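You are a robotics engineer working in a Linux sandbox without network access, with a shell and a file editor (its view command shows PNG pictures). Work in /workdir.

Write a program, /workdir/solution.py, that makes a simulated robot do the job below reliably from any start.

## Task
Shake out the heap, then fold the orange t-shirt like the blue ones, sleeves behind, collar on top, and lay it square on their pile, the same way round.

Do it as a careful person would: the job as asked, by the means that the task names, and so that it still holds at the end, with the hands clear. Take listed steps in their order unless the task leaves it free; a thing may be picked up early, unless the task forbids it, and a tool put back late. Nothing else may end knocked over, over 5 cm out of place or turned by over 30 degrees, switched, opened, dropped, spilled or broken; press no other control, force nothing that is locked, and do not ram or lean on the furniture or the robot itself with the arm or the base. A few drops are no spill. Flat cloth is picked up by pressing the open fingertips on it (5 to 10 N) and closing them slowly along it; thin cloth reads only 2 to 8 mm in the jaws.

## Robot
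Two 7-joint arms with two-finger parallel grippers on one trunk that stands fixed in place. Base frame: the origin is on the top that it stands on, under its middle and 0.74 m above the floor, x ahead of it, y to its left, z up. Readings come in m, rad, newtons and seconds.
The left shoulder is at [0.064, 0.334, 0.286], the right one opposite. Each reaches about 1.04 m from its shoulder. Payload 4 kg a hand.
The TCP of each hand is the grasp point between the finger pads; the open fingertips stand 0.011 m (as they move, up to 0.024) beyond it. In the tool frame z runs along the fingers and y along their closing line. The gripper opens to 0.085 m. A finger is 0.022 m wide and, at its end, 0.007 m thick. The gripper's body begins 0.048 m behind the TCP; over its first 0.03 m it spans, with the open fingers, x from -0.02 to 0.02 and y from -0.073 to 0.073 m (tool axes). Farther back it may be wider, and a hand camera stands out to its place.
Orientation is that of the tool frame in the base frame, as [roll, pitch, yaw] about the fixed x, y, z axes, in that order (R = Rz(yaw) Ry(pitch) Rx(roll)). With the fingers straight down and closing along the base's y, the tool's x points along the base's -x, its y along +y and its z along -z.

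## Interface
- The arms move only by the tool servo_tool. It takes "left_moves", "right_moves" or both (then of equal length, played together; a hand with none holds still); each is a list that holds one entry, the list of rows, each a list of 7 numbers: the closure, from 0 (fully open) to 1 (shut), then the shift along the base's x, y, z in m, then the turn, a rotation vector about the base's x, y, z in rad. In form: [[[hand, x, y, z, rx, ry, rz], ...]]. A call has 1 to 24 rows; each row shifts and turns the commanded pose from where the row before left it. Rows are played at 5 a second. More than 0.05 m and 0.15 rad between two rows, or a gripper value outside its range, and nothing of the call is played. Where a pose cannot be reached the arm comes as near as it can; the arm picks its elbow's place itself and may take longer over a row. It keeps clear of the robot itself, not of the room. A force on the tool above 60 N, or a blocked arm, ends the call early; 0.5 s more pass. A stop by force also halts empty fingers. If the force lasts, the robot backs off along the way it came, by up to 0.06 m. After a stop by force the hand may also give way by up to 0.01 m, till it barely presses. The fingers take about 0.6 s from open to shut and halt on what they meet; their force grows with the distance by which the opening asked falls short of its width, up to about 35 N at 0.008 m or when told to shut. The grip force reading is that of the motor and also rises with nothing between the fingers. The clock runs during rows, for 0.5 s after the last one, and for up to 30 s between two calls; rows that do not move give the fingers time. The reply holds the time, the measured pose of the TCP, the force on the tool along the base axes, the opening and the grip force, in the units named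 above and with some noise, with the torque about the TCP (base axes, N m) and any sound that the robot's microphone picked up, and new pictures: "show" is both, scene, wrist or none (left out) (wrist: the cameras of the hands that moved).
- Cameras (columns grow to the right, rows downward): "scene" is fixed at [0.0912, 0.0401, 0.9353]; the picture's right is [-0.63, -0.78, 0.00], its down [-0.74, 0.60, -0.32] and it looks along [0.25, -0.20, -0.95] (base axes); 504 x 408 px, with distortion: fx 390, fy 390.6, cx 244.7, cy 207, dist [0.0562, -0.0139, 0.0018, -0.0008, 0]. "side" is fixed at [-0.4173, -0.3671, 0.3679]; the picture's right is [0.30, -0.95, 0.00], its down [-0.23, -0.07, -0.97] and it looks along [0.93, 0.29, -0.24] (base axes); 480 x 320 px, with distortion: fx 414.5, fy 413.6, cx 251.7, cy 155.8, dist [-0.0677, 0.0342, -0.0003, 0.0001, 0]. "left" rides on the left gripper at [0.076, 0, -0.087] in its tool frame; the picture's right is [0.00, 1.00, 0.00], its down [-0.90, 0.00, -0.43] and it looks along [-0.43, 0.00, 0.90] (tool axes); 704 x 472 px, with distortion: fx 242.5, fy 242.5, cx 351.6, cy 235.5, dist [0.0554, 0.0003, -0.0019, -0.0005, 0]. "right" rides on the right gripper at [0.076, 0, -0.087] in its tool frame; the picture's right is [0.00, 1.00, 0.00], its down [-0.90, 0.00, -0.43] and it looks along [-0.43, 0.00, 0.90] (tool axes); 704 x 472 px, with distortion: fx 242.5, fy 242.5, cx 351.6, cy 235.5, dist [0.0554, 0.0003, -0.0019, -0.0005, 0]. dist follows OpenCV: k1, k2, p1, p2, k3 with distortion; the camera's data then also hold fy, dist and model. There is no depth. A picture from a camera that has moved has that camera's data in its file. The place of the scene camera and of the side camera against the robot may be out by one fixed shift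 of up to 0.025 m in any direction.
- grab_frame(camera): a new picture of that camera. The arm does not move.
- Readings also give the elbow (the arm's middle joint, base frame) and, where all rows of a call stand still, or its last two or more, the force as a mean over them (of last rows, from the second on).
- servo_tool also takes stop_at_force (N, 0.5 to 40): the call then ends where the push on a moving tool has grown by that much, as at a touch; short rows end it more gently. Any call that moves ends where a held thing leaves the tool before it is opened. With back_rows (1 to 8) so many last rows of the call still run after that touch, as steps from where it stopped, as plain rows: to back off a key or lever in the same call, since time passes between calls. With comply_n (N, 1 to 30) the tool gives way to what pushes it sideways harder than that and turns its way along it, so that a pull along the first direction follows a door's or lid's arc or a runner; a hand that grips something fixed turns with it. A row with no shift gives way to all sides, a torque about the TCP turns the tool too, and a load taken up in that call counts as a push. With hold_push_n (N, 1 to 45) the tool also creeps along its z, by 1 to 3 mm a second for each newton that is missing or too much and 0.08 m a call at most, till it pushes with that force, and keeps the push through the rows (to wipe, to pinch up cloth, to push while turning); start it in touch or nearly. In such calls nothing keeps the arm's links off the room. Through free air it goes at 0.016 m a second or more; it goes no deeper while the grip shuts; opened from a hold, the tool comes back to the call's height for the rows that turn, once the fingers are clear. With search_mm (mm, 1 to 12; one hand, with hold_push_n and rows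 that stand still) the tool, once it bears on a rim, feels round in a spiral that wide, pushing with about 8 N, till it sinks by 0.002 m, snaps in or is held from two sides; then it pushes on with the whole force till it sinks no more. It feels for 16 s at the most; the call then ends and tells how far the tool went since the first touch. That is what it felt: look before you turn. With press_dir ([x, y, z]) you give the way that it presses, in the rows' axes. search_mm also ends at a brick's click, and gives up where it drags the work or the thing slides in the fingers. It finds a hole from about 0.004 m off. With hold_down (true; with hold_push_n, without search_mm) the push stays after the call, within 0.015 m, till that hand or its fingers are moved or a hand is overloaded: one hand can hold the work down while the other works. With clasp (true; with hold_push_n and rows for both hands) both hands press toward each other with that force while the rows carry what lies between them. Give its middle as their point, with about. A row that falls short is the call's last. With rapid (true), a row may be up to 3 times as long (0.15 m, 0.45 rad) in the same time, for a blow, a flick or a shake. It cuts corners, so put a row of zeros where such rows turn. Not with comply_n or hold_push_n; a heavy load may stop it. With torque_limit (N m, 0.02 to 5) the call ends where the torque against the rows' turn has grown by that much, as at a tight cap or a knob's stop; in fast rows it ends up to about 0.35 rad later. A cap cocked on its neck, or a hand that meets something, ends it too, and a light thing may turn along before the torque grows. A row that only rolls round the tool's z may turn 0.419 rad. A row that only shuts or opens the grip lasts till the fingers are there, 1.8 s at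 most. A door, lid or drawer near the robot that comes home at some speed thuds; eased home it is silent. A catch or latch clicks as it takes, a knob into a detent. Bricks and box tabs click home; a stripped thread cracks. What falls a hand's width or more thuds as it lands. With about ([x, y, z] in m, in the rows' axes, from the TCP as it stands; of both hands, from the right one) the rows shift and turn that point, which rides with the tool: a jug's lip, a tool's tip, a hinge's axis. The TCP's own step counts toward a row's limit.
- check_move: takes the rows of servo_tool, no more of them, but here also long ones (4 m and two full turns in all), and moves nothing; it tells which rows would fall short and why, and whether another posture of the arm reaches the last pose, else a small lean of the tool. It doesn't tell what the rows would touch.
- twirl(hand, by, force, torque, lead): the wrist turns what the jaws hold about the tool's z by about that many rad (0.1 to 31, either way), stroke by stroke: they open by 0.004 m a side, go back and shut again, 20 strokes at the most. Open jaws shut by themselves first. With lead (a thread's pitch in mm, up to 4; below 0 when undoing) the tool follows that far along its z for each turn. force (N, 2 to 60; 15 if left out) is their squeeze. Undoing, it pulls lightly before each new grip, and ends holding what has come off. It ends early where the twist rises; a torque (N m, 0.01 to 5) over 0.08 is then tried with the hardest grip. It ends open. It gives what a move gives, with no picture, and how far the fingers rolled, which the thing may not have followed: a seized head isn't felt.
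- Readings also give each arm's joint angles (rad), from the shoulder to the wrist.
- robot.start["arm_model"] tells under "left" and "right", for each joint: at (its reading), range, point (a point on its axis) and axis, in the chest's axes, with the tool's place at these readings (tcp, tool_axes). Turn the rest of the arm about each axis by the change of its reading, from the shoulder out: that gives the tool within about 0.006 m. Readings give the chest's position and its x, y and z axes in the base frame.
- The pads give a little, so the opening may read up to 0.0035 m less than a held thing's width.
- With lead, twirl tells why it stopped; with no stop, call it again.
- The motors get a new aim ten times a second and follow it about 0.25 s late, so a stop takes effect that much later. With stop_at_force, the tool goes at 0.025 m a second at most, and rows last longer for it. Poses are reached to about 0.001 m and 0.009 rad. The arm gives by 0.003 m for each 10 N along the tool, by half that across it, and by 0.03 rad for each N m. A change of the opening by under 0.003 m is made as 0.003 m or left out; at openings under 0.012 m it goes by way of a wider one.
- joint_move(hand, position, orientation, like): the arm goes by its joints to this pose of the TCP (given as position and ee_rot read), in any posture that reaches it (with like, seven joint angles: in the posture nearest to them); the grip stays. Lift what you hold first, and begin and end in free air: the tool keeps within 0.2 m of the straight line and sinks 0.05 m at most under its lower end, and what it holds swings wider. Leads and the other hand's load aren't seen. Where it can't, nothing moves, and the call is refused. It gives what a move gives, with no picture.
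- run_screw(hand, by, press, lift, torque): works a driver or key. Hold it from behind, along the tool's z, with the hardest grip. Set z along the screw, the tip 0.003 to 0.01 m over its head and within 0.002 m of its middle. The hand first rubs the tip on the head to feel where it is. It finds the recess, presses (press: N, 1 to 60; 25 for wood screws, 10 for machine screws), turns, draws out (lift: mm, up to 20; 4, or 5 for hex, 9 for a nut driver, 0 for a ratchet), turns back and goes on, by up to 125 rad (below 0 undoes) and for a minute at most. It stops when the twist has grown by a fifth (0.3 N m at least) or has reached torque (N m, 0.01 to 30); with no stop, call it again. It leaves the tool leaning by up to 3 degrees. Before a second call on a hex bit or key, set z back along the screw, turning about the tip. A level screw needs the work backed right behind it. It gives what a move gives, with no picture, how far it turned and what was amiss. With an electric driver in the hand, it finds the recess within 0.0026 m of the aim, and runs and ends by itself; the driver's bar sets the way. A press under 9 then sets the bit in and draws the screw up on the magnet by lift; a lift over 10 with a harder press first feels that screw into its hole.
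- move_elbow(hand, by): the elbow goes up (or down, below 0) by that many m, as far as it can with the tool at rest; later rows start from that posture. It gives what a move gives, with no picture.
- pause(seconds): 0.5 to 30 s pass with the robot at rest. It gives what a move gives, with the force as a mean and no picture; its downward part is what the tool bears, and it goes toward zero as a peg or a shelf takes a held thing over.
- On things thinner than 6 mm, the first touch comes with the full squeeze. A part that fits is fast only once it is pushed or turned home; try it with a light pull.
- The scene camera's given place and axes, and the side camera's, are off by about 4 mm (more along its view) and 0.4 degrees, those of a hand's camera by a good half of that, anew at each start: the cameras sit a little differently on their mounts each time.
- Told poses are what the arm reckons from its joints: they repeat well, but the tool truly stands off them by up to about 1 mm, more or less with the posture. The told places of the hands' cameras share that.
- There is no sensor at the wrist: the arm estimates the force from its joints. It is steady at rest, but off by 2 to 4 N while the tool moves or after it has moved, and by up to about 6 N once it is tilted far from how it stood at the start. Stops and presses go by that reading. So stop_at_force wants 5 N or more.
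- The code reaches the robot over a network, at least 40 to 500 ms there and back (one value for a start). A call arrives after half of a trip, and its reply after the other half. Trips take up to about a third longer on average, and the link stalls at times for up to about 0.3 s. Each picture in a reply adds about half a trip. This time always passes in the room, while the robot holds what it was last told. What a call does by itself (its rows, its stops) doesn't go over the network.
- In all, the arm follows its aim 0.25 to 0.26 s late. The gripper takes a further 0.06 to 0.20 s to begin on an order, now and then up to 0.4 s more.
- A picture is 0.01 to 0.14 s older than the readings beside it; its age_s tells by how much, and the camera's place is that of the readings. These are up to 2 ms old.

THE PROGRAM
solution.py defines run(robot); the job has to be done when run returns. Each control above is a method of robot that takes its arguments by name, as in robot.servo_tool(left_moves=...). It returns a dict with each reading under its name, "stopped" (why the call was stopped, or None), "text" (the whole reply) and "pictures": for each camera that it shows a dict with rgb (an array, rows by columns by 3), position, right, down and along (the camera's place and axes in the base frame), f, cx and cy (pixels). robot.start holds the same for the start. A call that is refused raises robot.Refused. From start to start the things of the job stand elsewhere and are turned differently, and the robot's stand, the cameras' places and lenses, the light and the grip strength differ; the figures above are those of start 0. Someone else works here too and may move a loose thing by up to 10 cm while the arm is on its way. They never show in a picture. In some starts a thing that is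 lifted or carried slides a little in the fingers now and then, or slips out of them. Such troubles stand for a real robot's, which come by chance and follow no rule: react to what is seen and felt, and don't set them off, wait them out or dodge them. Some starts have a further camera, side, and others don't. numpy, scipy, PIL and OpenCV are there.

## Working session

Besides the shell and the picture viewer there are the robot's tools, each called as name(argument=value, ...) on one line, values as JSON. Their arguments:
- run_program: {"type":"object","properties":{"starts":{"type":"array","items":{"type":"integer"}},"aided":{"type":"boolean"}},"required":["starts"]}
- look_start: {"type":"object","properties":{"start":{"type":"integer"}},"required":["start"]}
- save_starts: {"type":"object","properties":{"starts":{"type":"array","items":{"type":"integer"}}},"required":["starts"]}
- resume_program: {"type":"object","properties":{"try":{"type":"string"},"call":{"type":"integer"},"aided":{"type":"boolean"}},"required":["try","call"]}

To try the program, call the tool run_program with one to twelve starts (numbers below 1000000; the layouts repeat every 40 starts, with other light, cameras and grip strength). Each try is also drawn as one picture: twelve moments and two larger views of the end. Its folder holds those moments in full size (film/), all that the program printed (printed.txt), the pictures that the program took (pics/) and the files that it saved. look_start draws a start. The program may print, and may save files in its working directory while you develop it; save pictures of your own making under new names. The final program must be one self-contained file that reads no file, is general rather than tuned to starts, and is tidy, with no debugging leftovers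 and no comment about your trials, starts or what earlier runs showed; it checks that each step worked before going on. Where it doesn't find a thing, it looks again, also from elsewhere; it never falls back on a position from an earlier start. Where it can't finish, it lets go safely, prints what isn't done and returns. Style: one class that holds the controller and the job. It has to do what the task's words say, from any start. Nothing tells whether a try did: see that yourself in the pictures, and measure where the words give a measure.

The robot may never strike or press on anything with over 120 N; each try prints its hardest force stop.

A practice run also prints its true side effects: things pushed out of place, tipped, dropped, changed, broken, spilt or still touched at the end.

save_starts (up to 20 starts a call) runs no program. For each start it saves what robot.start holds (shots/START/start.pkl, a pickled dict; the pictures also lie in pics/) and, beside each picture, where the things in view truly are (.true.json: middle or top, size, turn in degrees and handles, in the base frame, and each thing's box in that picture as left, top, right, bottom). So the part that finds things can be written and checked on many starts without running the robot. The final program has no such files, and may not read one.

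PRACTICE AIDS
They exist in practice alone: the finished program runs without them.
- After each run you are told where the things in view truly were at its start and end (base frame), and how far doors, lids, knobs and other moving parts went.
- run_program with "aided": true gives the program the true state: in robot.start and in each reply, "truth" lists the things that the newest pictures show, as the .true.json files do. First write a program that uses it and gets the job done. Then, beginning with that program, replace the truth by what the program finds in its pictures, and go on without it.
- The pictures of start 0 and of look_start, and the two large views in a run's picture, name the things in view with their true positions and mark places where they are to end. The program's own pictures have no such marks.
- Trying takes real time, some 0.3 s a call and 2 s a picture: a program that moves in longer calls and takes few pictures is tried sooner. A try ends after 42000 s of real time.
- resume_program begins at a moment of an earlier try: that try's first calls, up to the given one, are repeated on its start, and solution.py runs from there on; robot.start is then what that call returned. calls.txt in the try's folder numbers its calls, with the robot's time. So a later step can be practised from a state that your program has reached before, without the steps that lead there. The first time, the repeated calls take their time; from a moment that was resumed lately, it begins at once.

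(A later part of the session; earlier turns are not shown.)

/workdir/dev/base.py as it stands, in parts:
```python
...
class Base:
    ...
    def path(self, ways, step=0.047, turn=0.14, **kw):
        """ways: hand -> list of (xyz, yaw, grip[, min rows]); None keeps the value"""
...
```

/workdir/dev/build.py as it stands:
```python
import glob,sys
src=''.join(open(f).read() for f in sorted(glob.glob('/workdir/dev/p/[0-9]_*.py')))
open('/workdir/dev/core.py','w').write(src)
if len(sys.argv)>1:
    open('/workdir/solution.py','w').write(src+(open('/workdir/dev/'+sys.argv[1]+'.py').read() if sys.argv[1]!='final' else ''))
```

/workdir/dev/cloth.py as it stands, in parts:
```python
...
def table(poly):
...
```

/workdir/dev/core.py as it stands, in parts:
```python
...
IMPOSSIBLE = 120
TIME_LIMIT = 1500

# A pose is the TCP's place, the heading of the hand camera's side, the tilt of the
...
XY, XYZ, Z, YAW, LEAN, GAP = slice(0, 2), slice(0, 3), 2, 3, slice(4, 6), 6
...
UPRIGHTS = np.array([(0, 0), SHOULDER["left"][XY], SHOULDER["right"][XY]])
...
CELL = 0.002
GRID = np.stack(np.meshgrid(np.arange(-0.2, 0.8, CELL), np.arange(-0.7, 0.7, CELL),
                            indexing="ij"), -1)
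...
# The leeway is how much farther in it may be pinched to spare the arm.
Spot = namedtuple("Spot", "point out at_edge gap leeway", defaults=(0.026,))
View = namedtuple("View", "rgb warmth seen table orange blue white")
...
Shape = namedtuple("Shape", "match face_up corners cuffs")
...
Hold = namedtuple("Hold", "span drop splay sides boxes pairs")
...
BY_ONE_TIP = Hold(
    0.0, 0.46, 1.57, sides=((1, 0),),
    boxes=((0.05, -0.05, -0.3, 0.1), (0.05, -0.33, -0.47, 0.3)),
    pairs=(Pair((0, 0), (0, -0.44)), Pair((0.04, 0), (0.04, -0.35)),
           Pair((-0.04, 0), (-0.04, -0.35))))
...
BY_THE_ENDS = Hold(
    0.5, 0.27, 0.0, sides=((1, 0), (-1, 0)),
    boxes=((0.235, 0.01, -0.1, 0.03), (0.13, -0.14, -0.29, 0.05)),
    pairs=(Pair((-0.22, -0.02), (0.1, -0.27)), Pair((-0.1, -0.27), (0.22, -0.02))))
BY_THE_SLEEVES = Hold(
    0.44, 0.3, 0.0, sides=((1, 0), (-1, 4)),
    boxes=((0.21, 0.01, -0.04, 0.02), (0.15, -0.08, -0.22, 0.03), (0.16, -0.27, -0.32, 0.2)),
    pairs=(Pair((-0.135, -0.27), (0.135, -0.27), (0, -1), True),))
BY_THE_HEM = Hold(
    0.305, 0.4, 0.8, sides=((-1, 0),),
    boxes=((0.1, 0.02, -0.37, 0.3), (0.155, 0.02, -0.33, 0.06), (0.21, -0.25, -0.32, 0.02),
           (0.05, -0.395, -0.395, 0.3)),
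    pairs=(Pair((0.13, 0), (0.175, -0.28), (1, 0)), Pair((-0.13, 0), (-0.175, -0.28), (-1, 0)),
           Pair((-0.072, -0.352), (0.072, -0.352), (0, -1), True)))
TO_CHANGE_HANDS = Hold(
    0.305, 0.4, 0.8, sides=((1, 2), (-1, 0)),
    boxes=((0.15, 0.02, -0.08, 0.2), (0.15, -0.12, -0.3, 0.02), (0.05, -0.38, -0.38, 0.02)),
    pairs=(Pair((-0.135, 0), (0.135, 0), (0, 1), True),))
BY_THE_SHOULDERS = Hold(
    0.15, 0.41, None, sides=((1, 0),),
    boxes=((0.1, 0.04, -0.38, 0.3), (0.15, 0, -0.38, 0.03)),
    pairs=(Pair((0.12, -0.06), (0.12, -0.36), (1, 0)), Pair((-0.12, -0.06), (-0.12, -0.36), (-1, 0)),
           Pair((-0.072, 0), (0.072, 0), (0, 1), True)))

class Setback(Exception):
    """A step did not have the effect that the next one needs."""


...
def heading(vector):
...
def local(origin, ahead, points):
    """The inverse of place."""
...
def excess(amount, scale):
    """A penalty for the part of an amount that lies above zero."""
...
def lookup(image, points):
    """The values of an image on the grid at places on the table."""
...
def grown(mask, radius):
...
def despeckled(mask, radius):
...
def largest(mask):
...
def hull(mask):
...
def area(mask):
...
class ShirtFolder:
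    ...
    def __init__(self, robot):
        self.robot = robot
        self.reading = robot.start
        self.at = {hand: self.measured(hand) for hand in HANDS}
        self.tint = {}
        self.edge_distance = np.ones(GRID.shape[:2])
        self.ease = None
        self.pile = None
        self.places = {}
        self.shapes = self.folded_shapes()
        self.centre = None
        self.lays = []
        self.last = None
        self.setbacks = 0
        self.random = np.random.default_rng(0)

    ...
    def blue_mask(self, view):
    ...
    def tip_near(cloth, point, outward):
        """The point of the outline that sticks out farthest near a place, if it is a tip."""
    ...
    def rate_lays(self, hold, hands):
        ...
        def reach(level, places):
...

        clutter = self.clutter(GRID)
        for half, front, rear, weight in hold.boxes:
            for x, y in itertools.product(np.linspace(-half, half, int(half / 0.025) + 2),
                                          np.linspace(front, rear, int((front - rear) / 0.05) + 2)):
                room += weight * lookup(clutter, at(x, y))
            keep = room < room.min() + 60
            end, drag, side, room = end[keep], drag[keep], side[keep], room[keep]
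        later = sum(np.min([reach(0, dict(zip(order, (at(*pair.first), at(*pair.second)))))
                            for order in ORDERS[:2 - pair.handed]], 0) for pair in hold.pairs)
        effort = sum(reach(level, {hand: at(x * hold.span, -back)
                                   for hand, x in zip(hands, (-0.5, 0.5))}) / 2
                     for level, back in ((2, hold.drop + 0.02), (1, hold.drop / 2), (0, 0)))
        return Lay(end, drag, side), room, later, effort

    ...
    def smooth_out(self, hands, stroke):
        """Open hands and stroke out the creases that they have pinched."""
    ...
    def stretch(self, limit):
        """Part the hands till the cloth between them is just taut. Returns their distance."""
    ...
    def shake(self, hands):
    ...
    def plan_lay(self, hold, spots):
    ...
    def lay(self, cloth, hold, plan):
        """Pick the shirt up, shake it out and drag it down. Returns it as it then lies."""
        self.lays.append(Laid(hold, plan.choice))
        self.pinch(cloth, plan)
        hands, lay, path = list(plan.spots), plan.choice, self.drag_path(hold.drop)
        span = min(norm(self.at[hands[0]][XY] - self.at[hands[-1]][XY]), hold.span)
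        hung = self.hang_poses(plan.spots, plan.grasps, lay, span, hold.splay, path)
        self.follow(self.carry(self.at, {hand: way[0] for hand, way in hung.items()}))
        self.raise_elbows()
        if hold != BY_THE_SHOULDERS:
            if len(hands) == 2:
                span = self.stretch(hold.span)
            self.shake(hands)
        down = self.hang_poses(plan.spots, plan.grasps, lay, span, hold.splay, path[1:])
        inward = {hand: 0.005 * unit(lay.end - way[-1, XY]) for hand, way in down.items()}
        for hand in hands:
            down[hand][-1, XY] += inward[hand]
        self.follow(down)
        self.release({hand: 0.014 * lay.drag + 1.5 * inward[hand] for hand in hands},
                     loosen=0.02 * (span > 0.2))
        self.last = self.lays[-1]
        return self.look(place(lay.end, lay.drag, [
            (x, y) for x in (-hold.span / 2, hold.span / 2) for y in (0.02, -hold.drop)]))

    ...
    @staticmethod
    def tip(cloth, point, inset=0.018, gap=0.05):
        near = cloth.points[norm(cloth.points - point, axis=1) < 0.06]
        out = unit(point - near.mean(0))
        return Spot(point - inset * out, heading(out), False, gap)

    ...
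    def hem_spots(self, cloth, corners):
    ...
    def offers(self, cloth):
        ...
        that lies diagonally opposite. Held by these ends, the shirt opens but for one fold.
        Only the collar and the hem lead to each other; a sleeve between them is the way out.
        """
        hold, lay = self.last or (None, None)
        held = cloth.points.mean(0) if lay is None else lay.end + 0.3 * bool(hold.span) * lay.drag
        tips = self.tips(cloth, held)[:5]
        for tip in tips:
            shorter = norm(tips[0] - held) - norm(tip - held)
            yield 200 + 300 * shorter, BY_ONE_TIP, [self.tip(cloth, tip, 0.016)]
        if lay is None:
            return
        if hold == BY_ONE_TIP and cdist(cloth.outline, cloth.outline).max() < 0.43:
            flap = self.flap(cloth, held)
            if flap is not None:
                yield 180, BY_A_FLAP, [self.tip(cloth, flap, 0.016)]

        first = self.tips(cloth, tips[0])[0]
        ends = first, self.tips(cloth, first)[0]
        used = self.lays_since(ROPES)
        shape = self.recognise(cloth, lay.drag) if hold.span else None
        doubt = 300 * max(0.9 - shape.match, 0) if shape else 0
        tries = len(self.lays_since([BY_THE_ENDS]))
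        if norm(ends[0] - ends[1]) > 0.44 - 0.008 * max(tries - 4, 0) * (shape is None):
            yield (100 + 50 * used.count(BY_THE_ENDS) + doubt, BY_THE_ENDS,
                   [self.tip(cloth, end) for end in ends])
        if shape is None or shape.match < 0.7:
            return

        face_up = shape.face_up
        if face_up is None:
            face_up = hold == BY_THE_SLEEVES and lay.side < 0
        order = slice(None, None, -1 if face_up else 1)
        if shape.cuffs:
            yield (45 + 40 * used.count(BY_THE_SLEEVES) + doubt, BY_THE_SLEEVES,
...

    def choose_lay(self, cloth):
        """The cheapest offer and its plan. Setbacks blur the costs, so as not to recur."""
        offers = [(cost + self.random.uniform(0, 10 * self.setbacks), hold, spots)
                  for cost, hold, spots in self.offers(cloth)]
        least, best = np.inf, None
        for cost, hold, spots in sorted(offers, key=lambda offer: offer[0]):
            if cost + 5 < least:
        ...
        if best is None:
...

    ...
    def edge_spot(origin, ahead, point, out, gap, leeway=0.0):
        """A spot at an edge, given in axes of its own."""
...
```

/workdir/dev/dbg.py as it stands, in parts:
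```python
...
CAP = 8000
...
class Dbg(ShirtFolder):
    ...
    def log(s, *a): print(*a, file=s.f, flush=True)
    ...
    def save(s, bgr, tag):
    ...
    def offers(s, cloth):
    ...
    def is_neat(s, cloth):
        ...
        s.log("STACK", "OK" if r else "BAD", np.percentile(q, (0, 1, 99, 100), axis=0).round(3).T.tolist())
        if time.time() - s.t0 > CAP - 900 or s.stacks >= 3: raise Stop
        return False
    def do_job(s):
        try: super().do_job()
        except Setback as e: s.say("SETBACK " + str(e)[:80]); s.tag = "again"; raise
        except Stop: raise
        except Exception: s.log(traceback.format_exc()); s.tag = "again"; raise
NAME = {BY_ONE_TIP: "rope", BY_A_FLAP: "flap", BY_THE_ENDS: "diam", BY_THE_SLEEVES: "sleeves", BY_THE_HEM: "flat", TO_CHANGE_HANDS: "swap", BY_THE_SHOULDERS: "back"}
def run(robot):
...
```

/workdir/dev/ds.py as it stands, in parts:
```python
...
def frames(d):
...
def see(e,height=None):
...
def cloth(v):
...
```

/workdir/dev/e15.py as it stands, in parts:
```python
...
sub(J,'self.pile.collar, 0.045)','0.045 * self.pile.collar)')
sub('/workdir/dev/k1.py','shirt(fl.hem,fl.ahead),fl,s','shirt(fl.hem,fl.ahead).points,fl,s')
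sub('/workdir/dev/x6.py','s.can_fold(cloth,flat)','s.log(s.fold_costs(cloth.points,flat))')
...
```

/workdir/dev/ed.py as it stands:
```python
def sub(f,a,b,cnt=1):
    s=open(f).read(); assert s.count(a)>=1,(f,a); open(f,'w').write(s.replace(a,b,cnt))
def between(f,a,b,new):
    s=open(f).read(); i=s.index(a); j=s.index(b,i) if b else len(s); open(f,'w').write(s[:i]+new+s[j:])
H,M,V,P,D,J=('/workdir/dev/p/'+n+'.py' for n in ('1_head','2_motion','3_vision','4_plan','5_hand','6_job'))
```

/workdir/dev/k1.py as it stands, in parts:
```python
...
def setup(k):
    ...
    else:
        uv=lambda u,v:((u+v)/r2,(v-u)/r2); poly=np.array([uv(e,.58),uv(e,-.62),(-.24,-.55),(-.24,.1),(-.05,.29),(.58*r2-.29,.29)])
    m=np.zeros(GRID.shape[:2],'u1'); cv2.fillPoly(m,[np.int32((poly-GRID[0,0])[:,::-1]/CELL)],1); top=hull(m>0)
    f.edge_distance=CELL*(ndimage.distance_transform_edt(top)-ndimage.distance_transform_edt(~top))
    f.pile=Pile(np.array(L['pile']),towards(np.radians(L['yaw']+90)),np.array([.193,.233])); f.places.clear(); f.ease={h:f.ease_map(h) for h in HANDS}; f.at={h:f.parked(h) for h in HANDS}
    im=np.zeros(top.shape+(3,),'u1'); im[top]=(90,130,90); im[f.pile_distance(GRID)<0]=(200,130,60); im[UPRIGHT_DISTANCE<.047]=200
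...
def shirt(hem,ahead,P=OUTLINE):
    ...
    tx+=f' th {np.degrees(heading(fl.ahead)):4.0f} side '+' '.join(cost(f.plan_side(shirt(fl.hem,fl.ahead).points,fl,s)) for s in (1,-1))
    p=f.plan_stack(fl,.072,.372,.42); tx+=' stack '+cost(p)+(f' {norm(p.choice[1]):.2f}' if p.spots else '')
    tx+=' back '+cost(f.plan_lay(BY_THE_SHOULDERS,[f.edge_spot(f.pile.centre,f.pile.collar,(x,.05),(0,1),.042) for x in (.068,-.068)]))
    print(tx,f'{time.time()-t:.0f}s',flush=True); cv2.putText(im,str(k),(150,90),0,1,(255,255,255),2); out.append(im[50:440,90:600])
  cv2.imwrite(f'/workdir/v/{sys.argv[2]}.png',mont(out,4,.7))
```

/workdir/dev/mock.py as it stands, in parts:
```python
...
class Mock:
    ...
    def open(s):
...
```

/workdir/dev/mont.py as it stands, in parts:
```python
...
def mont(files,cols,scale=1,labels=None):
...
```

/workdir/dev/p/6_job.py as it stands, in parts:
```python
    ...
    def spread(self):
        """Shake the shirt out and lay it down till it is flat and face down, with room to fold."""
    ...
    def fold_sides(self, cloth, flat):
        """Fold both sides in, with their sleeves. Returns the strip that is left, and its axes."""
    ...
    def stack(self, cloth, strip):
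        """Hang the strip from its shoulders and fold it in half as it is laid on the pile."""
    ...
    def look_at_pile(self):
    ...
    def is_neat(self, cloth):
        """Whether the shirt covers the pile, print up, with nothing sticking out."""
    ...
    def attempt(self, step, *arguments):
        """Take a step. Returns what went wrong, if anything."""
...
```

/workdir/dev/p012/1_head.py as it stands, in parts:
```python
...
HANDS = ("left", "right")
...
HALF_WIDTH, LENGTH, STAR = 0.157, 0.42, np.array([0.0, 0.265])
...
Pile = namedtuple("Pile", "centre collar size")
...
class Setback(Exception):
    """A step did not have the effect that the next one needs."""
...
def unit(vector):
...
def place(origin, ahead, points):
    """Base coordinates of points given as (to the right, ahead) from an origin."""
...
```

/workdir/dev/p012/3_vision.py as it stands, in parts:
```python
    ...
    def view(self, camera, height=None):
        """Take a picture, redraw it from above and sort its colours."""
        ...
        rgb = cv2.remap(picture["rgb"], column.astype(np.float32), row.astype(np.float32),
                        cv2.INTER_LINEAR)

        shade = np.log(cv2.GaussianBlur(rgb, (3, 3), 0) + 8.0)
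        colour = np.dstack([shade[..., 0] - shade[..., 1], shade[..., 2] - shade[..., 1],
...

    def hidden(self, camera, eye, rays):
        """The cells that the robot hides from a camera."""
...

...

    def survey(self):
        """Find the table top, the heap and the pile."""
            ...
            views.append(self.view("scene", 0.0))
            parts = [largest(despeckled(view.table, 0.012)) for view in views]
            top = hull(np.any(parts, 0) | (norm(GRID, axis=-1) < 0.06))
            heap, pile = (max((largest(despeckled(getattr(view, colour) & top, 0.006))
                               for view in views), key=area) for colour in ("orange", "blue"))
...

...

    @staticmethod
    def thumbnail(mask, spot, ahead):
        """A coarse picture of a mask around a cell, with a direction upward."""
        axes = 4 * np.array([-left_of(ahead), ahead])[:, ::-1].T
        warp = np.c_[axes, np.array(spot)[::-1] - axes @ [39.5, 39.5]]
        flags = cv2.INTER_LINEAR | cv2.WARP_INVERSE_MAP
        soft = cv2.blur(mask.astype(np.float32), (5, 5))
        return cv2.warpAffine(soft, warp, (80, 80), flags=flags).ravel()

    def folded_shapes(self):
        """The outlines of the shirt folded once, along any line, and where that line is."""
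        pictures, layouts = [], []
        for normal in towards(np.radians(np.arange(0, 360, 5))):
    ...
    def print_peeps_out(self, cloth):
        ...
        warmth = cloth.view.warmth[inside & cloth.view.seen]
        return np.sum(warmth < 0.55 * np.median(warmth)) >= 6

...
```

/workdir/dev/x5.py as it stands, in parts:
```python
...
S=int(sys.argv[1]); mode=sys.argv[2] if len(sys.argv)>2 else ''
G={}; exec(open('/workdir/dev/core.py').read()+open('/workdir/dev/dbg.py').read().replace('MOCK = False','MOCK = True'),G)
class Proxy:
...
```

```bash
cd /workdir/dev; cat > e13.py <<'EOF'
from ed import *
# head
between(H,'BY_THE_SHOULDERS = Hold(','\n\nclass Setback','')
sub(H,'''    0.44, 0.3, 0.0, sides=((1, 0), (-1, 4)),''','''    0.44, 0.3, 0.0, sides=((1, 0), (-1, 25)),''')
sub(H,'sides=((1, 2), (-1, 0)),','sides=((1, 30), (-1, 0)),')
sub(H,'TIME_LIMIT = 1500\n','TIME_LIMIT, LAST_RESTART = 1700, 1100\n')
sub(M if 'self.edge_distance = np.ones' in open(M).read() else H,'self.edge_distance = np.ones(GRID.shape[:2])','self.edge_distance = np.zeros(GRID.shape[:2])')
# vision
between(V,'        shade = np.log(cv2.GaussianBlur','    def hidden(self','''        foot = eye[XY] - rays[..., XY] * eye[Z] / np.minimum(rays[..., 2:], -0.01)
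        return self.sort_colours(camera, rgb, seen, lookup(self.edge_distance, foot) > 0.01)

    def sort_colours(self, camera, rgb, seen, inland):
        """Sort cells by their colour against that of the table.

        Bright light pales the shirt to the colour of the floor, so the limit for orange
        adapts only inland, where there is table behind it.
        """
        shade = np.log(cv2.GaussianBlur(rgb, (3, 3), 0) + 8.0)
        colour = np.dstack([shade[..., 0] - shade[..., 1], shade[..., 2] - shade[..., 1],
                            shade[..., 1]])
        green = seen & (colour[..., 0] < -0.06) & (colour[..., 1] < 0.02) & (shade[..., 1] > 4)
        if green.sum() < 500:
            green = np.ones_like(seen)
        tint = self.tint.setdefault(camera, np.median(colour[green][:, :2], 0))
        level = np.median(colour[green][:, 2])
        red, blue, light = np.moveaxis(colour - [*tint, level], -1, 0)
        warmth = red - blue
        seen = seen & ~grown(despeckled((light < -0.6) & (abs(warmth) < 0.3), 0.004), 0.004)
        warm = warmth[~grown(~(seen & inland & (warmth > 0.15)), 0.008)]
        limit = np.clip(0.55 * np.percentile(warm, 10), 0.15, 0.42) if len(warm) else 0.42
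        orange = seen & (warmth > np.where(inland, limit, 0.42))
        white = (seen & ~orange & (warmth > -0.42) & (red > 0.08)
                 & (light > min(0.2, np.log(240) - level)))
        return View(rgb, warmth, seen, table=seen & ~orange & (abs(red) < 0.11) & (abs(blue) < 0.11),
                    orange=orange, blue=seen & (warmth < -0.2), white=white)

''')
sub(V,'''                        cv2.INTER_LINEAR)

        foot''','''                        cv2.INTER_LINEAR)
        foot''')
sub(V,'''            parts = [largest(despeckled(view.table, 0.012)) for view in views]
            top = hull(np.any(parts, 0) | (norm(GRID, axis=-1) < 0.06))
''','''            top = self.table_top(views)
''')
sub(V,'''    def survey(self):''','''    @staticmethod
    def table_top(views):
        """The outline of the table in all views, less the floor that the first two see in it."""
        top = hull(np.any([largest(despeckled(view.table, 0.012)) for view in views], 0)
                   | (norm(GRID, axis=-1) < 0.06))
        seen, known = np.any([
            (view.seen, view.table | view.blue | grown(largest(despeckled(
                view.orange & ~grown(~top, 0.02), 0.006)), 0.03)) for view in views[:2]], 0)
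        floor = despeckled(seen & ~known, 0.004) & grown(~top, 0.06)
        return ndimage.binary_fill_holes(largest(top & ~floor))

    def survey(self):''')
sub(V,'0.55 * np.median(warmth)) >= 6','0.62 * np.percentile(warmth, 10)) >= 6')
# plan
sub(P,'''        later = sum(np.min([reach(0''','''        for upright in UPRIGHTS:
            x, y = local(end, drag, upright).T
            room += excess(-np.max([abs(x) - hold.span / 2 - 0.01, y - 0.065, -y - hold.drop], 0), 0.006)
        later = sum(np.min([reach(0''')
# hand
sub(D,'''        if hold != BY_THE_SHOULDERS:
            if len(hands) == 2:
                span = self.stretch(hold.span)
            self.shake(hands)
''','''        if len(hands) == 2:
            span = self.stretch(hold.span)
        self.shake(hands)
''')
# job
sub(J,'''    def tip(cloth, point, inset=0.018, gap=0.05):''','''    def tip(cloth, point, inset=0.018, gap=0.05, leeway=0.026):''')
sub(J,'return Spot(point - inset * out, heading(out), False, gap)','return Spot(point - inset * out, heading(out), False, gap, leeway)')
sub(H,'Spot = namedtuple("Spot", "point out at_edge gap leeway", defaults=(0.026,))','Spot = namedtuple("Spot", "point out at_edge gap leeway", defaults=(0.026,))')
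sub(J,'yield 200 + 300 * shorter, BY_ONE_TIP, [self.tip(cloth, tip, 0.016)]','yield 200 + 300 * shorter, BY_ONE_TIP, [self.tip(cloth, tip, 0.016, leeway=0.052)]')
between(J,'        if shape is None or shape.match < 0.7:','    def choose_lay','''        if hold in (BY_THE_HEM, TO_CHANGE_HANDS) and (shape.match < 0.85 or not shape.corners):
            corners = self.released_corners(cloth, hold, lay)
            if corners:
                shape, doubt = Shape(1, None, corners, None), 20
        if shape is None or shape.match < 0.7:
            return

        order = slice(None, None, -1 if self.is_face_up(shape, hold, lay) else 1)
        if shape.cuffs:
            yield (45 + 40 * used.count(BY_THE_SLEEVES) + doubt, BY_THE_SLEEVES,
                   [self.tip(cloth, cuff, 0.022, 0.06) for cuff in shape.cuffs[order]])
        if shape.corners:
            clean = area(cloth.mask) > (0.098 if hold == BY_THE_ENDS else 0.088)
            cost = 25 * used.count(BY_THE_HEM) + 70 * (not clean) + doubt
            spots = self.hem_spots(cloth, shape.corners[order])
            yield cost + 30 * self.is_face_up(shape, hold, lay), BY_THE_HEM, spots
            yield cost + 30 + 30 * used.count(TO_CHANGE_HANDS), TO_CHANGE_HANDS, spots

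''')
EOF
sed -n '/def recognise/,/def print_peeps/p' p/3_vision.py | head -5; grep -n "edge_distance = np.ones" p/*.py
```

```text
    def recognise(self, cloth, drag):
        """Match the shirt, just laid down along a direction, to one folded once.

        Its corners and its cuffs, left before right as seen from above, are None where one
        is covered, and so is the face that is up where the flap may cover the print.
p/2_motion.py:11:        self.edge_distance = np.ones(GRID.shape[:2])
```

```bash
cd /workdir/dev; python3 - <<'EOF'
s=open('e13.py').read()
i=s.index("between(J,'        if shape is None or shape.match < 0.7:'")
s=s[:i]+r'''
between(J,'        if shape is None or shape.match < 0.7:','    def choose_lay',"""        if hold in (BY_THE_HEM, TO_CHANGE_HANDS) and not (shape.match > 0.85 and shape.corners):
            if corners := self.released_corners(cloth, lay):
                shape, doubt = Shape(1, area(cloth.star) > 0.0003, corners, None), 15
        if shape is None or shape.match < 0.7:
            return

        face_up = shape.face_up
        if face_up is None:
            face_up = bool(hold == BY_THE_SLEEVES and lay.side < 0)
        order = slice(None, None, -1 if face_up else 1)
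        if shape.cuffs:
            yield (45 + 40 * used.count(BY_THE_SLEEVES) + doubt, BY_THE_SLEEVES,
                   [self.tip(cloth, cuff, 0.022, 0.06) for cuff in shape.cuffs[order]])
        if shape.corners:
            clean = area(cloth.mask) > (0.098 if hold == BY_THE_ENDS else 0.088)
            cost = 30 * used.count(BY_THE_HEM) + 70 * (not clean) + doubt
            spots = self.hem_spots(cloth, shape.corners[order])
            yield cost + 30 * face_up, BY_THE_HEM, spots
            yield cost + 35 + 30 * used.count(TO_CHANGE_HANDS), TO_CHANGE_HANDS, spots

""")
sub(J,"""    def lays_since(self""","""    def released_corners(self, cloth, lay):
        \"\"\"The corners of the hem that the hands have just laid down, if they lie clear.\"\"\"
        corners = [self.tip_near(cloth, place(lay.end, lay.drag, (0.15 * x, 0.02)),
                                 unit(place(0, lay.drag, (x, 1)))) for x in (1, -1)]
        found = all(corner is not None for corner in corners)
        return corners if found and 0.22 < norm(corners[0] - corners[1]) < 0.35 else None

    def lays_since(self""")
sub(J,'> 0.175 - 0.005 * leniency)','> 0.158 - 0.002 * leniency)')
sub(J,'neck - 3 * edge - 0.02, edge','neck - 3 * edge - 0.05, edge')
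sub(J,'(end, 0.04, -0.3)]','(end, 0.036, -0.3)]')
sub(J,'row=LENGTH - 0.048','row=LENGTH - 0.062')
sub(J,'(x, row), (0, 1), 0.054)','(x, row), (0, 1), 0.066)')
sub(J,'for at in (-column, column)]) - 0.038','for at in (-column, column)]) - 0.052')
sub(J,'self.smooth_out(HANDS, 0.045 * self.pile.collar)','self.smooth_out(HANDS, 0.06 * self.pile.collar)')
sub(V,'self.pile = Pile(centre, collar, np.sort(sides))','self.pile = Pile(centre, collar, np.sort(sides) + PILE_RIM)')
sub(H,'PILE_HEIGHT = 0.042\n','\n# The height of the pile, and how much of its width and length is too shaded to show blue.\nPILE_HEIGHT, PILE_RIM = 0.042, np.array([0.004, 0.008])\n')
between(J,'    def is_neat(self','    def attempt(self',"""    def is_neat(self, cloth):
        \"\"\"Whether the shirt covers the pile, print up, with nothing sticking out.\"\"\"
        points = local(self.pile.centre, self.pile.collar, cloth.points)
        low, high = np.percentile(points, (1, 99), axis=0)
        misses = np.r_[low + self.pile.size / 2, high - self.pile.size / 2]
        beside = self.blue_mask(cloth.view) & ~grown(cloth.mask, 0.03)
        return (abs(misses).max() < 0.02 and abs(high - low - self.pile.size).max() < 0.022
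                and (np.maximum(low - points, points - high) < 0.013).all()
                and area(cloth.star) > 0.001 and area(beside) < 0.0005)

    def do_job(self):
        \"\"\"Do the job from wherever the shirt lies. Returns whether it ends neat.\"\"\"
        if self.ease is None or self.pile is None:
            self.survey()
        self.stack(*self.fold_sides(*self.spread()))
        self.stacked = True
        if not self.is_neat(self.look_at_pile()):
            raise Setback("the shirt does not lie square on the pile")

""")
'''
open('e13.py','w').write(s)
EOF
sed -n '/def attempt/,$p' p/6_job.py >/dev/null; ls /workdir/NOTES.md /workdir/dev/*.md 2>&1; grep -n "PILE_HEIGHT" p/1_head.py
```

```text
ls: cannot access '/workdir/dev/*.md': No such file or directory
/workdir/NOTES.md
64:PILE_HEIGHT = 0.042
```

```bash
cd /workdir/dev; python3 - <<'EOF'
s=open('e13.py').read()
i=s.index('    def do_job(self):')
s=s[:i]+r'''    def do_job(self):
        if self.pile is None:
            self.survey()
        while True:
            self.stack(*self.fold_sides(*self.spread()))
            if self.is_neat(self.look_at_pile()):
                return
            if self.reading["t"] > LAST_RESTART:
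                print("The shirt lies folded on the pile, but not squarely.")
                return

""")
'''
open('e13.py','w').write(s)
EOF
python3 e13.py && python3 - <<'EOF'
import sys; sys.path.insert(0,'/workdir/dev')
from ed import *
D_='/workdir/dev/dbg.py'
sub(D_,', BY_THE_SHOULDERS: "back"}','}')
sub(D_,'''        if time.time() - s.t0 > CAP - 900 or s.stacks >= 3: raise Stop
        return False''','''        s.tag = "again"
        if not r and time.time() - s.t0 > CAP - 900: raise Stop
        return r''')
K='/workdir/dev/k1.py'
sub(K,"""    tx+=' back '+cost(f.plan_lay(BY_THE_SHOULDERS,[f.edge_spot(f.pile.centre,f.pile.collar,(x,.05),(0,1),.042) for x in (.068,-.068)]))
""","""    c=shirt(f.pile.centre,f.pile.collar,np.array([(-.1,-.12),(.1,-.12),(.1,.12),(-.1,.12)])); f.last=None; tx+=' again '+' '.join(cost(f.plan_lay(h,sp)) for _,h,sp in f.offers(c))
""")
sub(K,'.072,.372,.42','.072,.358,.42'); sub(K,'[.193,.233]','[.189,.229]')
sub(K,"top=hull(m>0)","top=m>0")
EOF
cd /workdir; python3 dev/build.py dbg; cd dev; (timeout 500 python3 k1.py 15,20,36 k_a > /tmp/k1a.txt 2>&1 &) ; python3 m5.py 012/2018,012/2001 6; sed -n 1,200p x5.py | head -30
```

```text
012/2018 {'left': array([-0.15415068, -0.16372013]), 'right': array([-0.16178695, -0.17509385]), 'scene': array([-0.14842001, -0.16805911])}
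012/2001 {'left': array([-0.15656906, -0.17869179]), 'right': array([-0.17015102, -0.18012617]), 'scene': array([-0.17384693, -0.17783724])}
import sys,time; sys.path.insert(0,'/workdir/dev')
import mock; from mock import Mock, os
S=int(sys.argv[1]); mode=sys.argv[2] if len(sys.argv)>2 else ''
G={}; exec(open('/workdir/dev/core.py').read()+open('/workdir/dev/dbg.py').read().replace('MOCK = False','MOCK = True'),G)
class Proxy:
    def __init__(s,m): s.m=m; s.start=m.start; s.Refused=m.Refused; s.film=m.film; s.shot=m.shot
    def __getattr__(s,k): return lambda **kw: getattr(s.m,k)(**kw)
d=f'/workdir/runs/mock_start{S}'; os.system(f'rm -rf {d}'); os.makedirs(d); os.chdir(d)
m=Mock(S,bend=.018); t=time.time(); G['run'](Proxy(m))
open('log.txt','a').write('\n'.join(map(str,m.notes))+f'\nmingap {m.mingap} t {m.t} real {time.time()-t}\n')
```

View /workdir/v/a.png

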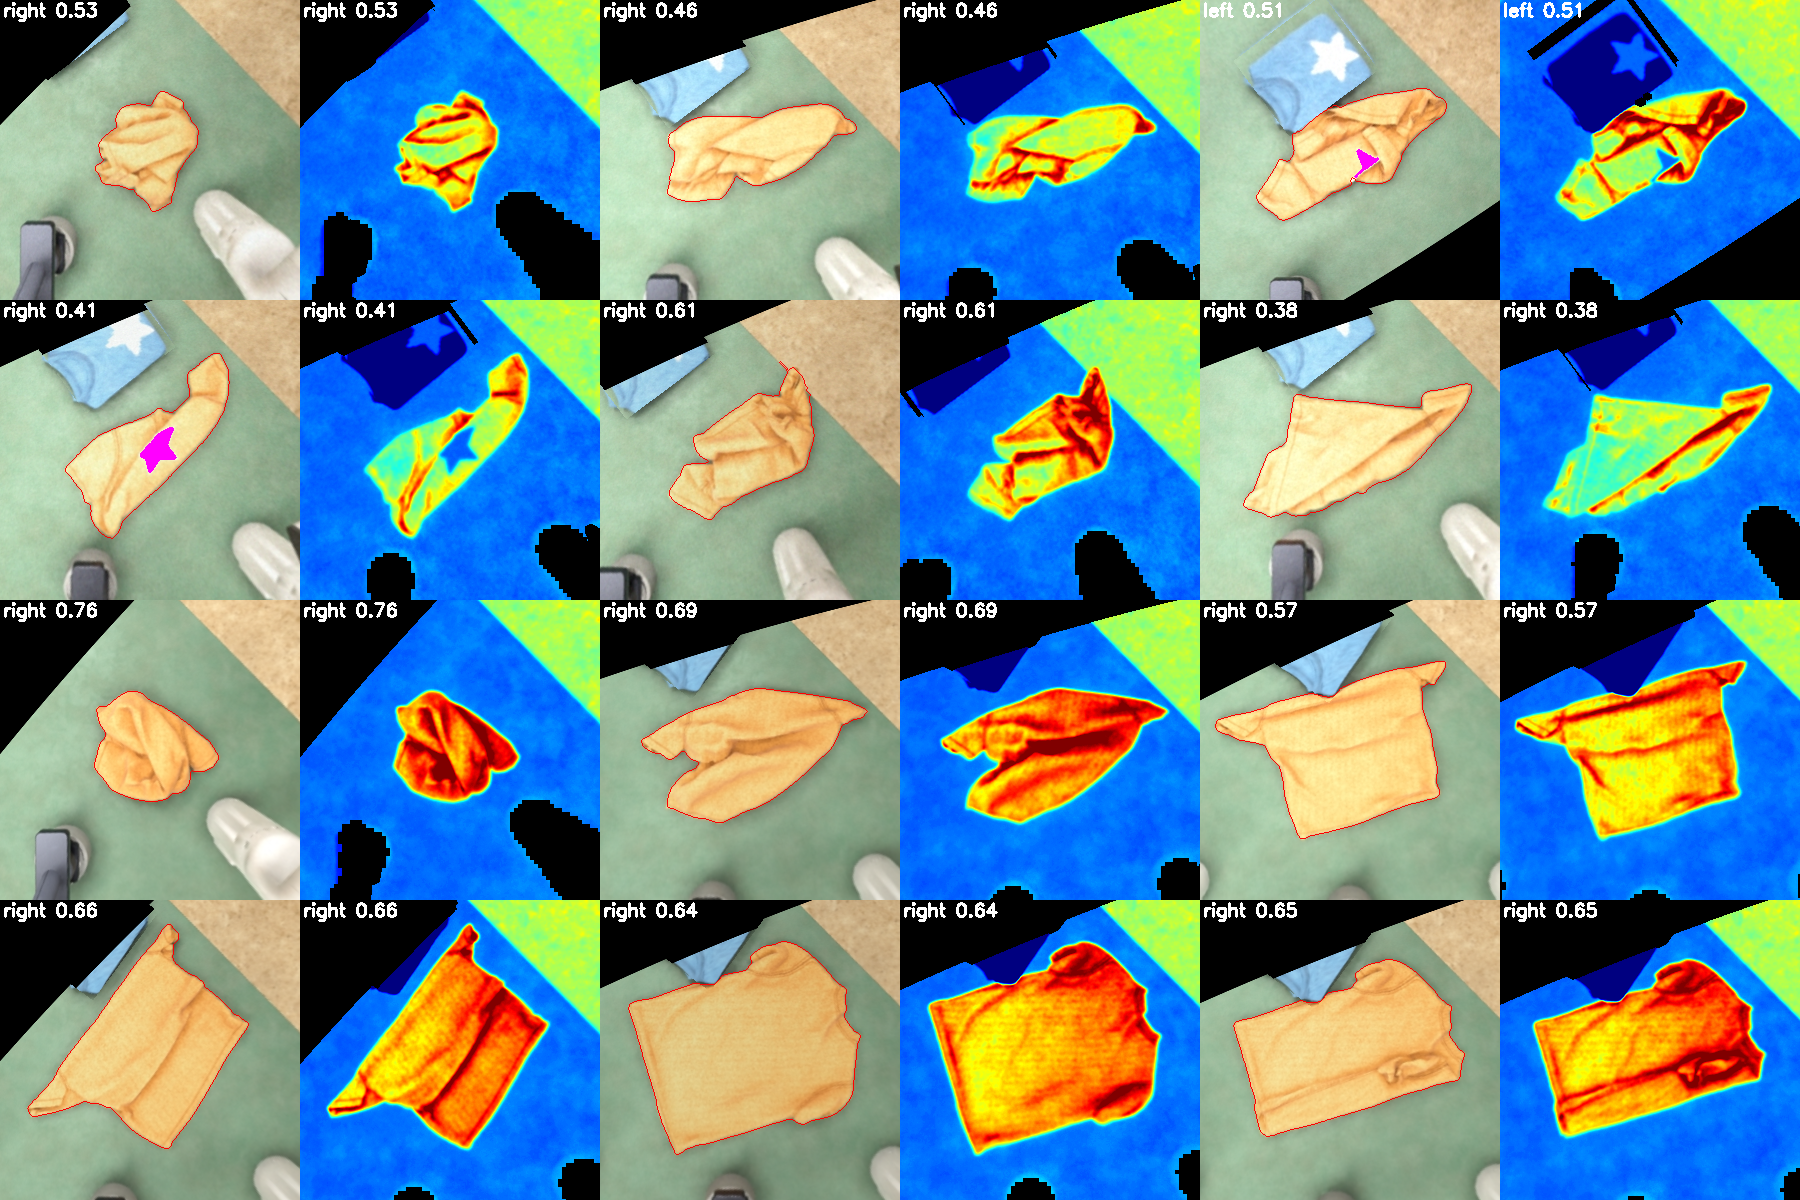

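```bash
cd /workdir/dev; cat > m10.py <<'EOF'
"""new table outline on saved survey views"""
from ds import *
T=[]
for d in sorted(glob.glob('/workdir/runs/'+sys.argv[1]+'_start*')):
    fr=frames(d); old=F.edge_distance; pile=F.pile; F.pile=None; F.edge_distance=np.zeros_like(old); F.tint={}
    vs=[see(e,0.) for e in fr[:3]]; top=F.table_top(vs)
    F.edge_distance=CELL*(ndimage.distance_transform_edt(top)-ndimage.distance_transform_edt(~top)); np.save(d+'/edge2.npy',F.edge_distance.astype('f2'))
    im=np.where(vs[0].seen[...,None],vs[0].rgb,np.where(vs[1].seen[...,None],vs[1].rgb,vs[2].rgb//2))[...,::-1].copy()
    im[abs(old)<.0021]=(255,0,0); im[abs(F.edge_distance)<.0021]=(0,0,255); im=im[::-1,::-1].copy()
    heap=max(area(largest(despeckled(v.orange&top,.006))) for v in vs)
    cv2.putText(im,d[-4:]+' %.3f'%heap,(3,26),0,.9,(0,255,255),2); T.append(im)
cv2.imwrite('/workdir/v/a.png',mont(T,4,.68))
EOF
python3 m10.py 012; cat /tmp/k1a.txt
```

```text
(no output)
```

View /workdir/v/a.png

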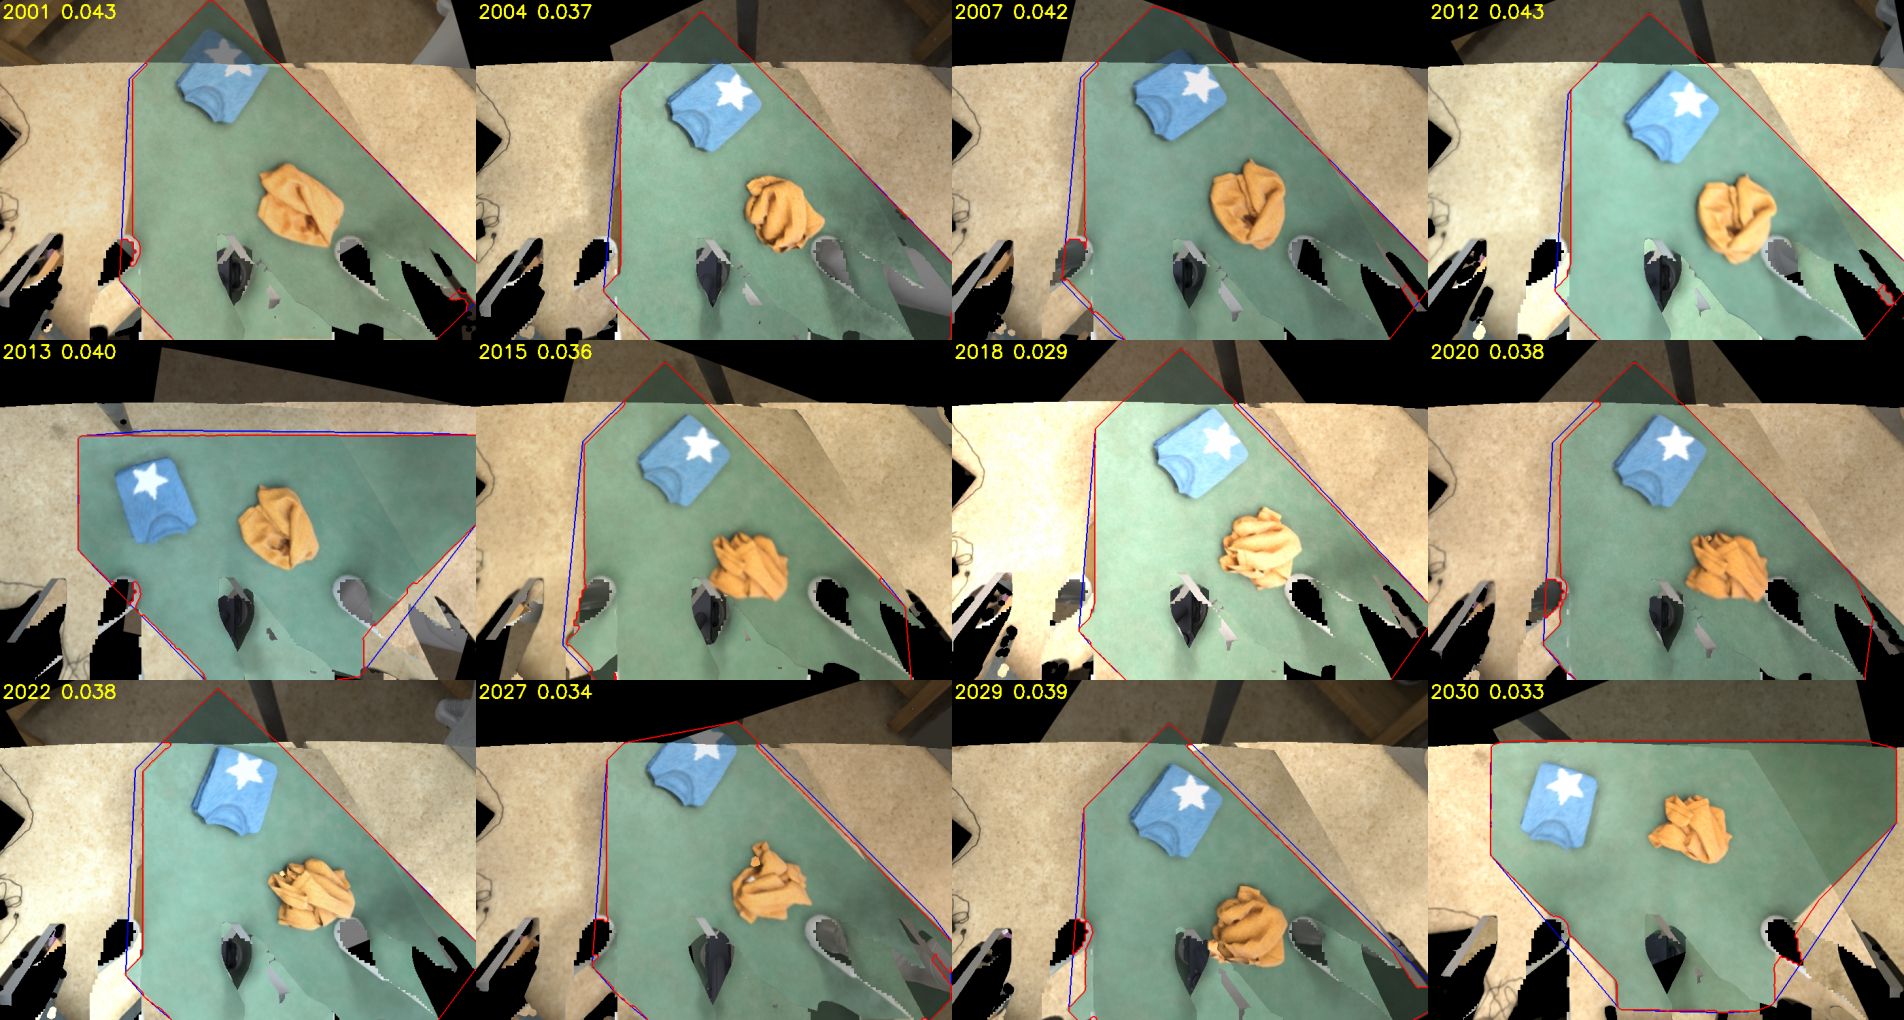

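```bash
cd /workdir; (timeout 560 python3 dev/x6.py 4 > /tmp/x6.txt 2>&1); cat /tmp/x6.txt | tail; grep -E "LAY|SETBACK|STACK|shape|flat \[|strip|Traceback|Error|stopped|is flat|offers" runs/mock_start4/log.txt | head -40; cat /tmp/k1a.txt
```

```text
   flat [0.12  0.006] -44.8 1.0 -0.217 0.231
   is flat True
is flat True
   strip [ 0.11  -0.003] -42.5 1.0 [-0.094 -0.013] [0.09  0.417] [np.float64(0.18), np.float64(0.177), np.float64(0.176), np.float64(0.176), np.float64(0.176)]
STACK BAD [[-0.119, -0.112, 0.117, 0.131], [-0.124, -0.113, 0.127, 0.135]]
```

```bash
cd /workdir; sleep 120; cat /tmp/k1a.txt; ps aux | grep k1.py | head -3; cat dev/x6.py
```

```text
15 rope  2.5 ends  12.1 sl   3.4   7.3  17.0  16.2 hem  30.7  32.0  30.7  30.7 th  -68 side  14.6(0.36)   1.0(0.12) stack   2.4(0.12) 0.26 again  19.8(0.00)  16.3(0.00)  15.2(0.00)  19.0(0.00)   4.4(0.00) 109s
agent    13774  0.0  0.0   7696  3232 ?        S    09:54   0:00 timeout 500 python3 k1.py 15,20,36 k_a
agent    13856  0.0  0.0   4320  2648 ?        S    09:58   0:00 grep k1.py
"""mock from a flat shirt"""
import sys,time; sys.path.insert(0,'/workdir/dev')
import mock; from mock import Mock, os, np
S=int(sys.argv[1])
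G={}; exec(open('/workdir/dev/core.py').read()+open('/workdir/dev/dbg.py').read().replace('MOCK = False','MOCK = True'),G)
class Proxy:
    def __init__(s,m): s.m=m; s.start=m.start; s.Refused=m.Refused; s.film=m.film; s.shot=m.shot
    def __getattr__(s,k): return lambda **kw: getattr(s.m,k)(**kw)
d=f'/workdir/runs/mock_start{S}'; os.system(f'rm -rf {d}'); os.makedirs(d); os.chdir(d)
m=Mock(S,bend=.018); t=time.time()
D=G['Dbg']; orig=D.spread
def spread(s):
    if s.lays: raise G['Stop']
    l=s.lay_places(G['BY_THE_HEM'],G['HANDS'])[0][1]; c=l.end-.184*l.drag
    m.flat(c,float(G['heading'](-l.drag)),False); s.centre=c; cloth=s.look(); s.lays.append(G['Laid'](G['BY_THE_HEM'],l))
    flat=s.fit_flat(cloth,-l.drag); s.log('is flat',s.is_flat(cloth,flat)); s.log(s.fold_costs(cloth.points,flat)); return cloth,flat
D.spread=spread
G['run'](Proxy(m))
open('log.txt','a').write('\n'.join(map(str,m.notes))+f'\nmingap {m.mingap} t {m.t} real {time.time()-t}\n')
```

```bash
cd /workdir; (timeout 280 python3 dev/x5.py 7 > /tmp/x5.txt 2>&1); cat /tmp/x5.txt | tail; grep -E "LAY|SETBACK|STACK|shape|flat \[|strip|Traceback|Error|stopped|is flat|offers|pile|table" runs/mock_start7/log.txt | cut -c1-220 | head -40; cat /tmp/k1a.txt
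```

```text
   pile [0.508 0.046] 121.9 [0.199 0.244] True
   table 0.645
   offers [('rope', 200), ('rope', 200), ('rope', 201), ('rope', 202), ('rope', 204)] diameter 0.251
  LAY rope 0.5 ([0.39, -0.28], -59, 1)
   offers [('rope', 200), ('rope', 205), ('rope', 205), ('rope', 212), ('rope', 225)] diameter 0.343
  LAY rope 0.6 ([0.36, -0.3], -67, 1)
   offers [('rope', 200), ('rope', 209), ('rope', 215), ('rope', 216), ('rope', 232), ('flap', 180)] diameter 0.376
  LAY flap 0.7 ([0.39, -0.28], -59, 1)
   offers [('rope', 200), ('rope', 207), ('rope', 215), ('rope', 216), ('rope', 245), ('diam', 100)] diameter 0.442
  LAY diam 2.9 ([0.36, -0.01], 52, -1)
   shape 0.98 None corners True cuffs False
   offers [('rope', 200), ('rope', 213), ('rope', 251), ('rope', 253), ('rope', 267), ('diam', 150), ('flat', 70), ('swap', 105)] diameter 0.485
  LAY flat 13.4 ([0.12, -0.03], 150, -1)
   flat [ 0.088 -0.004] -27.2 0.97 -0.182 0.224
   is flat False
   shape 0.91 True corners False cuffs True
   offers [('rope', 200), ('rope', 201), ('rope', 206), ('rope', 210), ('rope', 211), ('diam', 150), ('flat', 75), ('swap', 80)] diameter 0.482
  LAY swap 5.2 ([0.2, -0.19], -97, -1)
15 rope  2.5 ends  12.1 sl   3.4   7.3  17.0  16.2 hem  30.7  32.0  30.7  30.7 th  -68 side  14.6(0.36)   1.0(0.12) stack   2.4(0.12) 0.26 again  19.8(0.00)  16.3(0.00)  15.2(0.00)  19.0(0.00)   4.4(0.00) 109s
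20 rope  1.7 ends   9.1 sl   6.7   2.6   2.7   6.4 hem  39.0  39.8  39.8  39.0 th  -38 side  15.4(0.48)   5.2(0.12) stack   4.9(0.12) 0.26 again  15.1(0.00)  18.4(0.00)  17.8(0.00)  14.3(0.00)   3.3(0.00) 131s
36 rope  1.4 ends   5.6 sl   6.2   3.1   4.5  10.4 hem  19.2  20.9  20.9  19.5 th  -38 side   1.9(0.36)   0.7(0.00) stack   2.5(0.12) 0.26 again  13.9(0.00)  17.1(0.00)  16.2(0.00)  13.3(0.00)   3.1(0.00) 136s
```

```bash
cd /workdir; python3 dev/build.py dbg; grep -n "^CAP" solution.py; grep -n "BY_THE_SHOULDERS\|take_back" solution.py; python3 -m pyflakes dev/core.py 2>/dev/null; ls runs | sed 's/_start.*//' | sort -u | tail -4; ps aux | grep -c "python3 "; sed -n '/def is_neat/,$p' dev/p/6_job.py
```

```text
1565:CAP = 8000
010
011
012
mock
1
    def is_neat(self, cloth):
        """Whether the shirt covers the pile, print up, with nothing sticking out."""
        points = local(self.pile.centre, self.pile.collar, cloth.points)
        low, high = np.percentile(points, (1, 99), axis=0)
        misses = np.r_[low + self.pile.size / 2, high - self.pile.size / 2]
        beside = self.blue_mask(cloth.view) & ~grown(cloth.mask, 0.03)
        return (abs(misses).max() < 0.02 and abs(high - low - self.pile.size).max() < 0.022
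                and (np.maximum(low - points, points - high) < 0.013).all()
                and area(cloth.star) > 0.001 and area(beside) < 0.0005)

    def do_job(self):
        if self.pile is None:
            self.survey()
        while True:
            self.stack(*self.fold_sides(*self.spread()))
            if self.is_neat(self.look_at_pile()):
                return
            if self.reading["t"] > LAST_RESTART:
                print("The shirt lies folded on the pile, but not squarely.")
                return

    def attempt(self, step, *arguments):
        """Take a step. Returns what went wrong, if anything."""
        try:
            step(*arguments)
        except (Setback, self.robot.Refused, ValueError) as setback:
            return setback
        return None

    def work(self):
        """Do the job, starting over after a setback for as long as there is time."""
        while setback := self.attempt(self.do_job):
            self.attempt(self.let_go)
            self.setbacks += 1
            if self.reading["t"] > TIME_LIMIT or self.setbacks > 20:
                print(f"The shirt is not neatly folded on the pile: {setback}.")
                break
        self.attempt(self.play, {hand: [moved(here, z=max(here[Z], 0.25))]
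                                 for hand, here in self.at.items()})


def run(robot):
    ShirtFolder(robot).work()
```

```bash
cd /workdir; rm -rf dev/p013; cp -r dev/p dev/p013; python3 -c "import ast;ast.parse(open('solution.py').read())"
```

```text
(no output)
```

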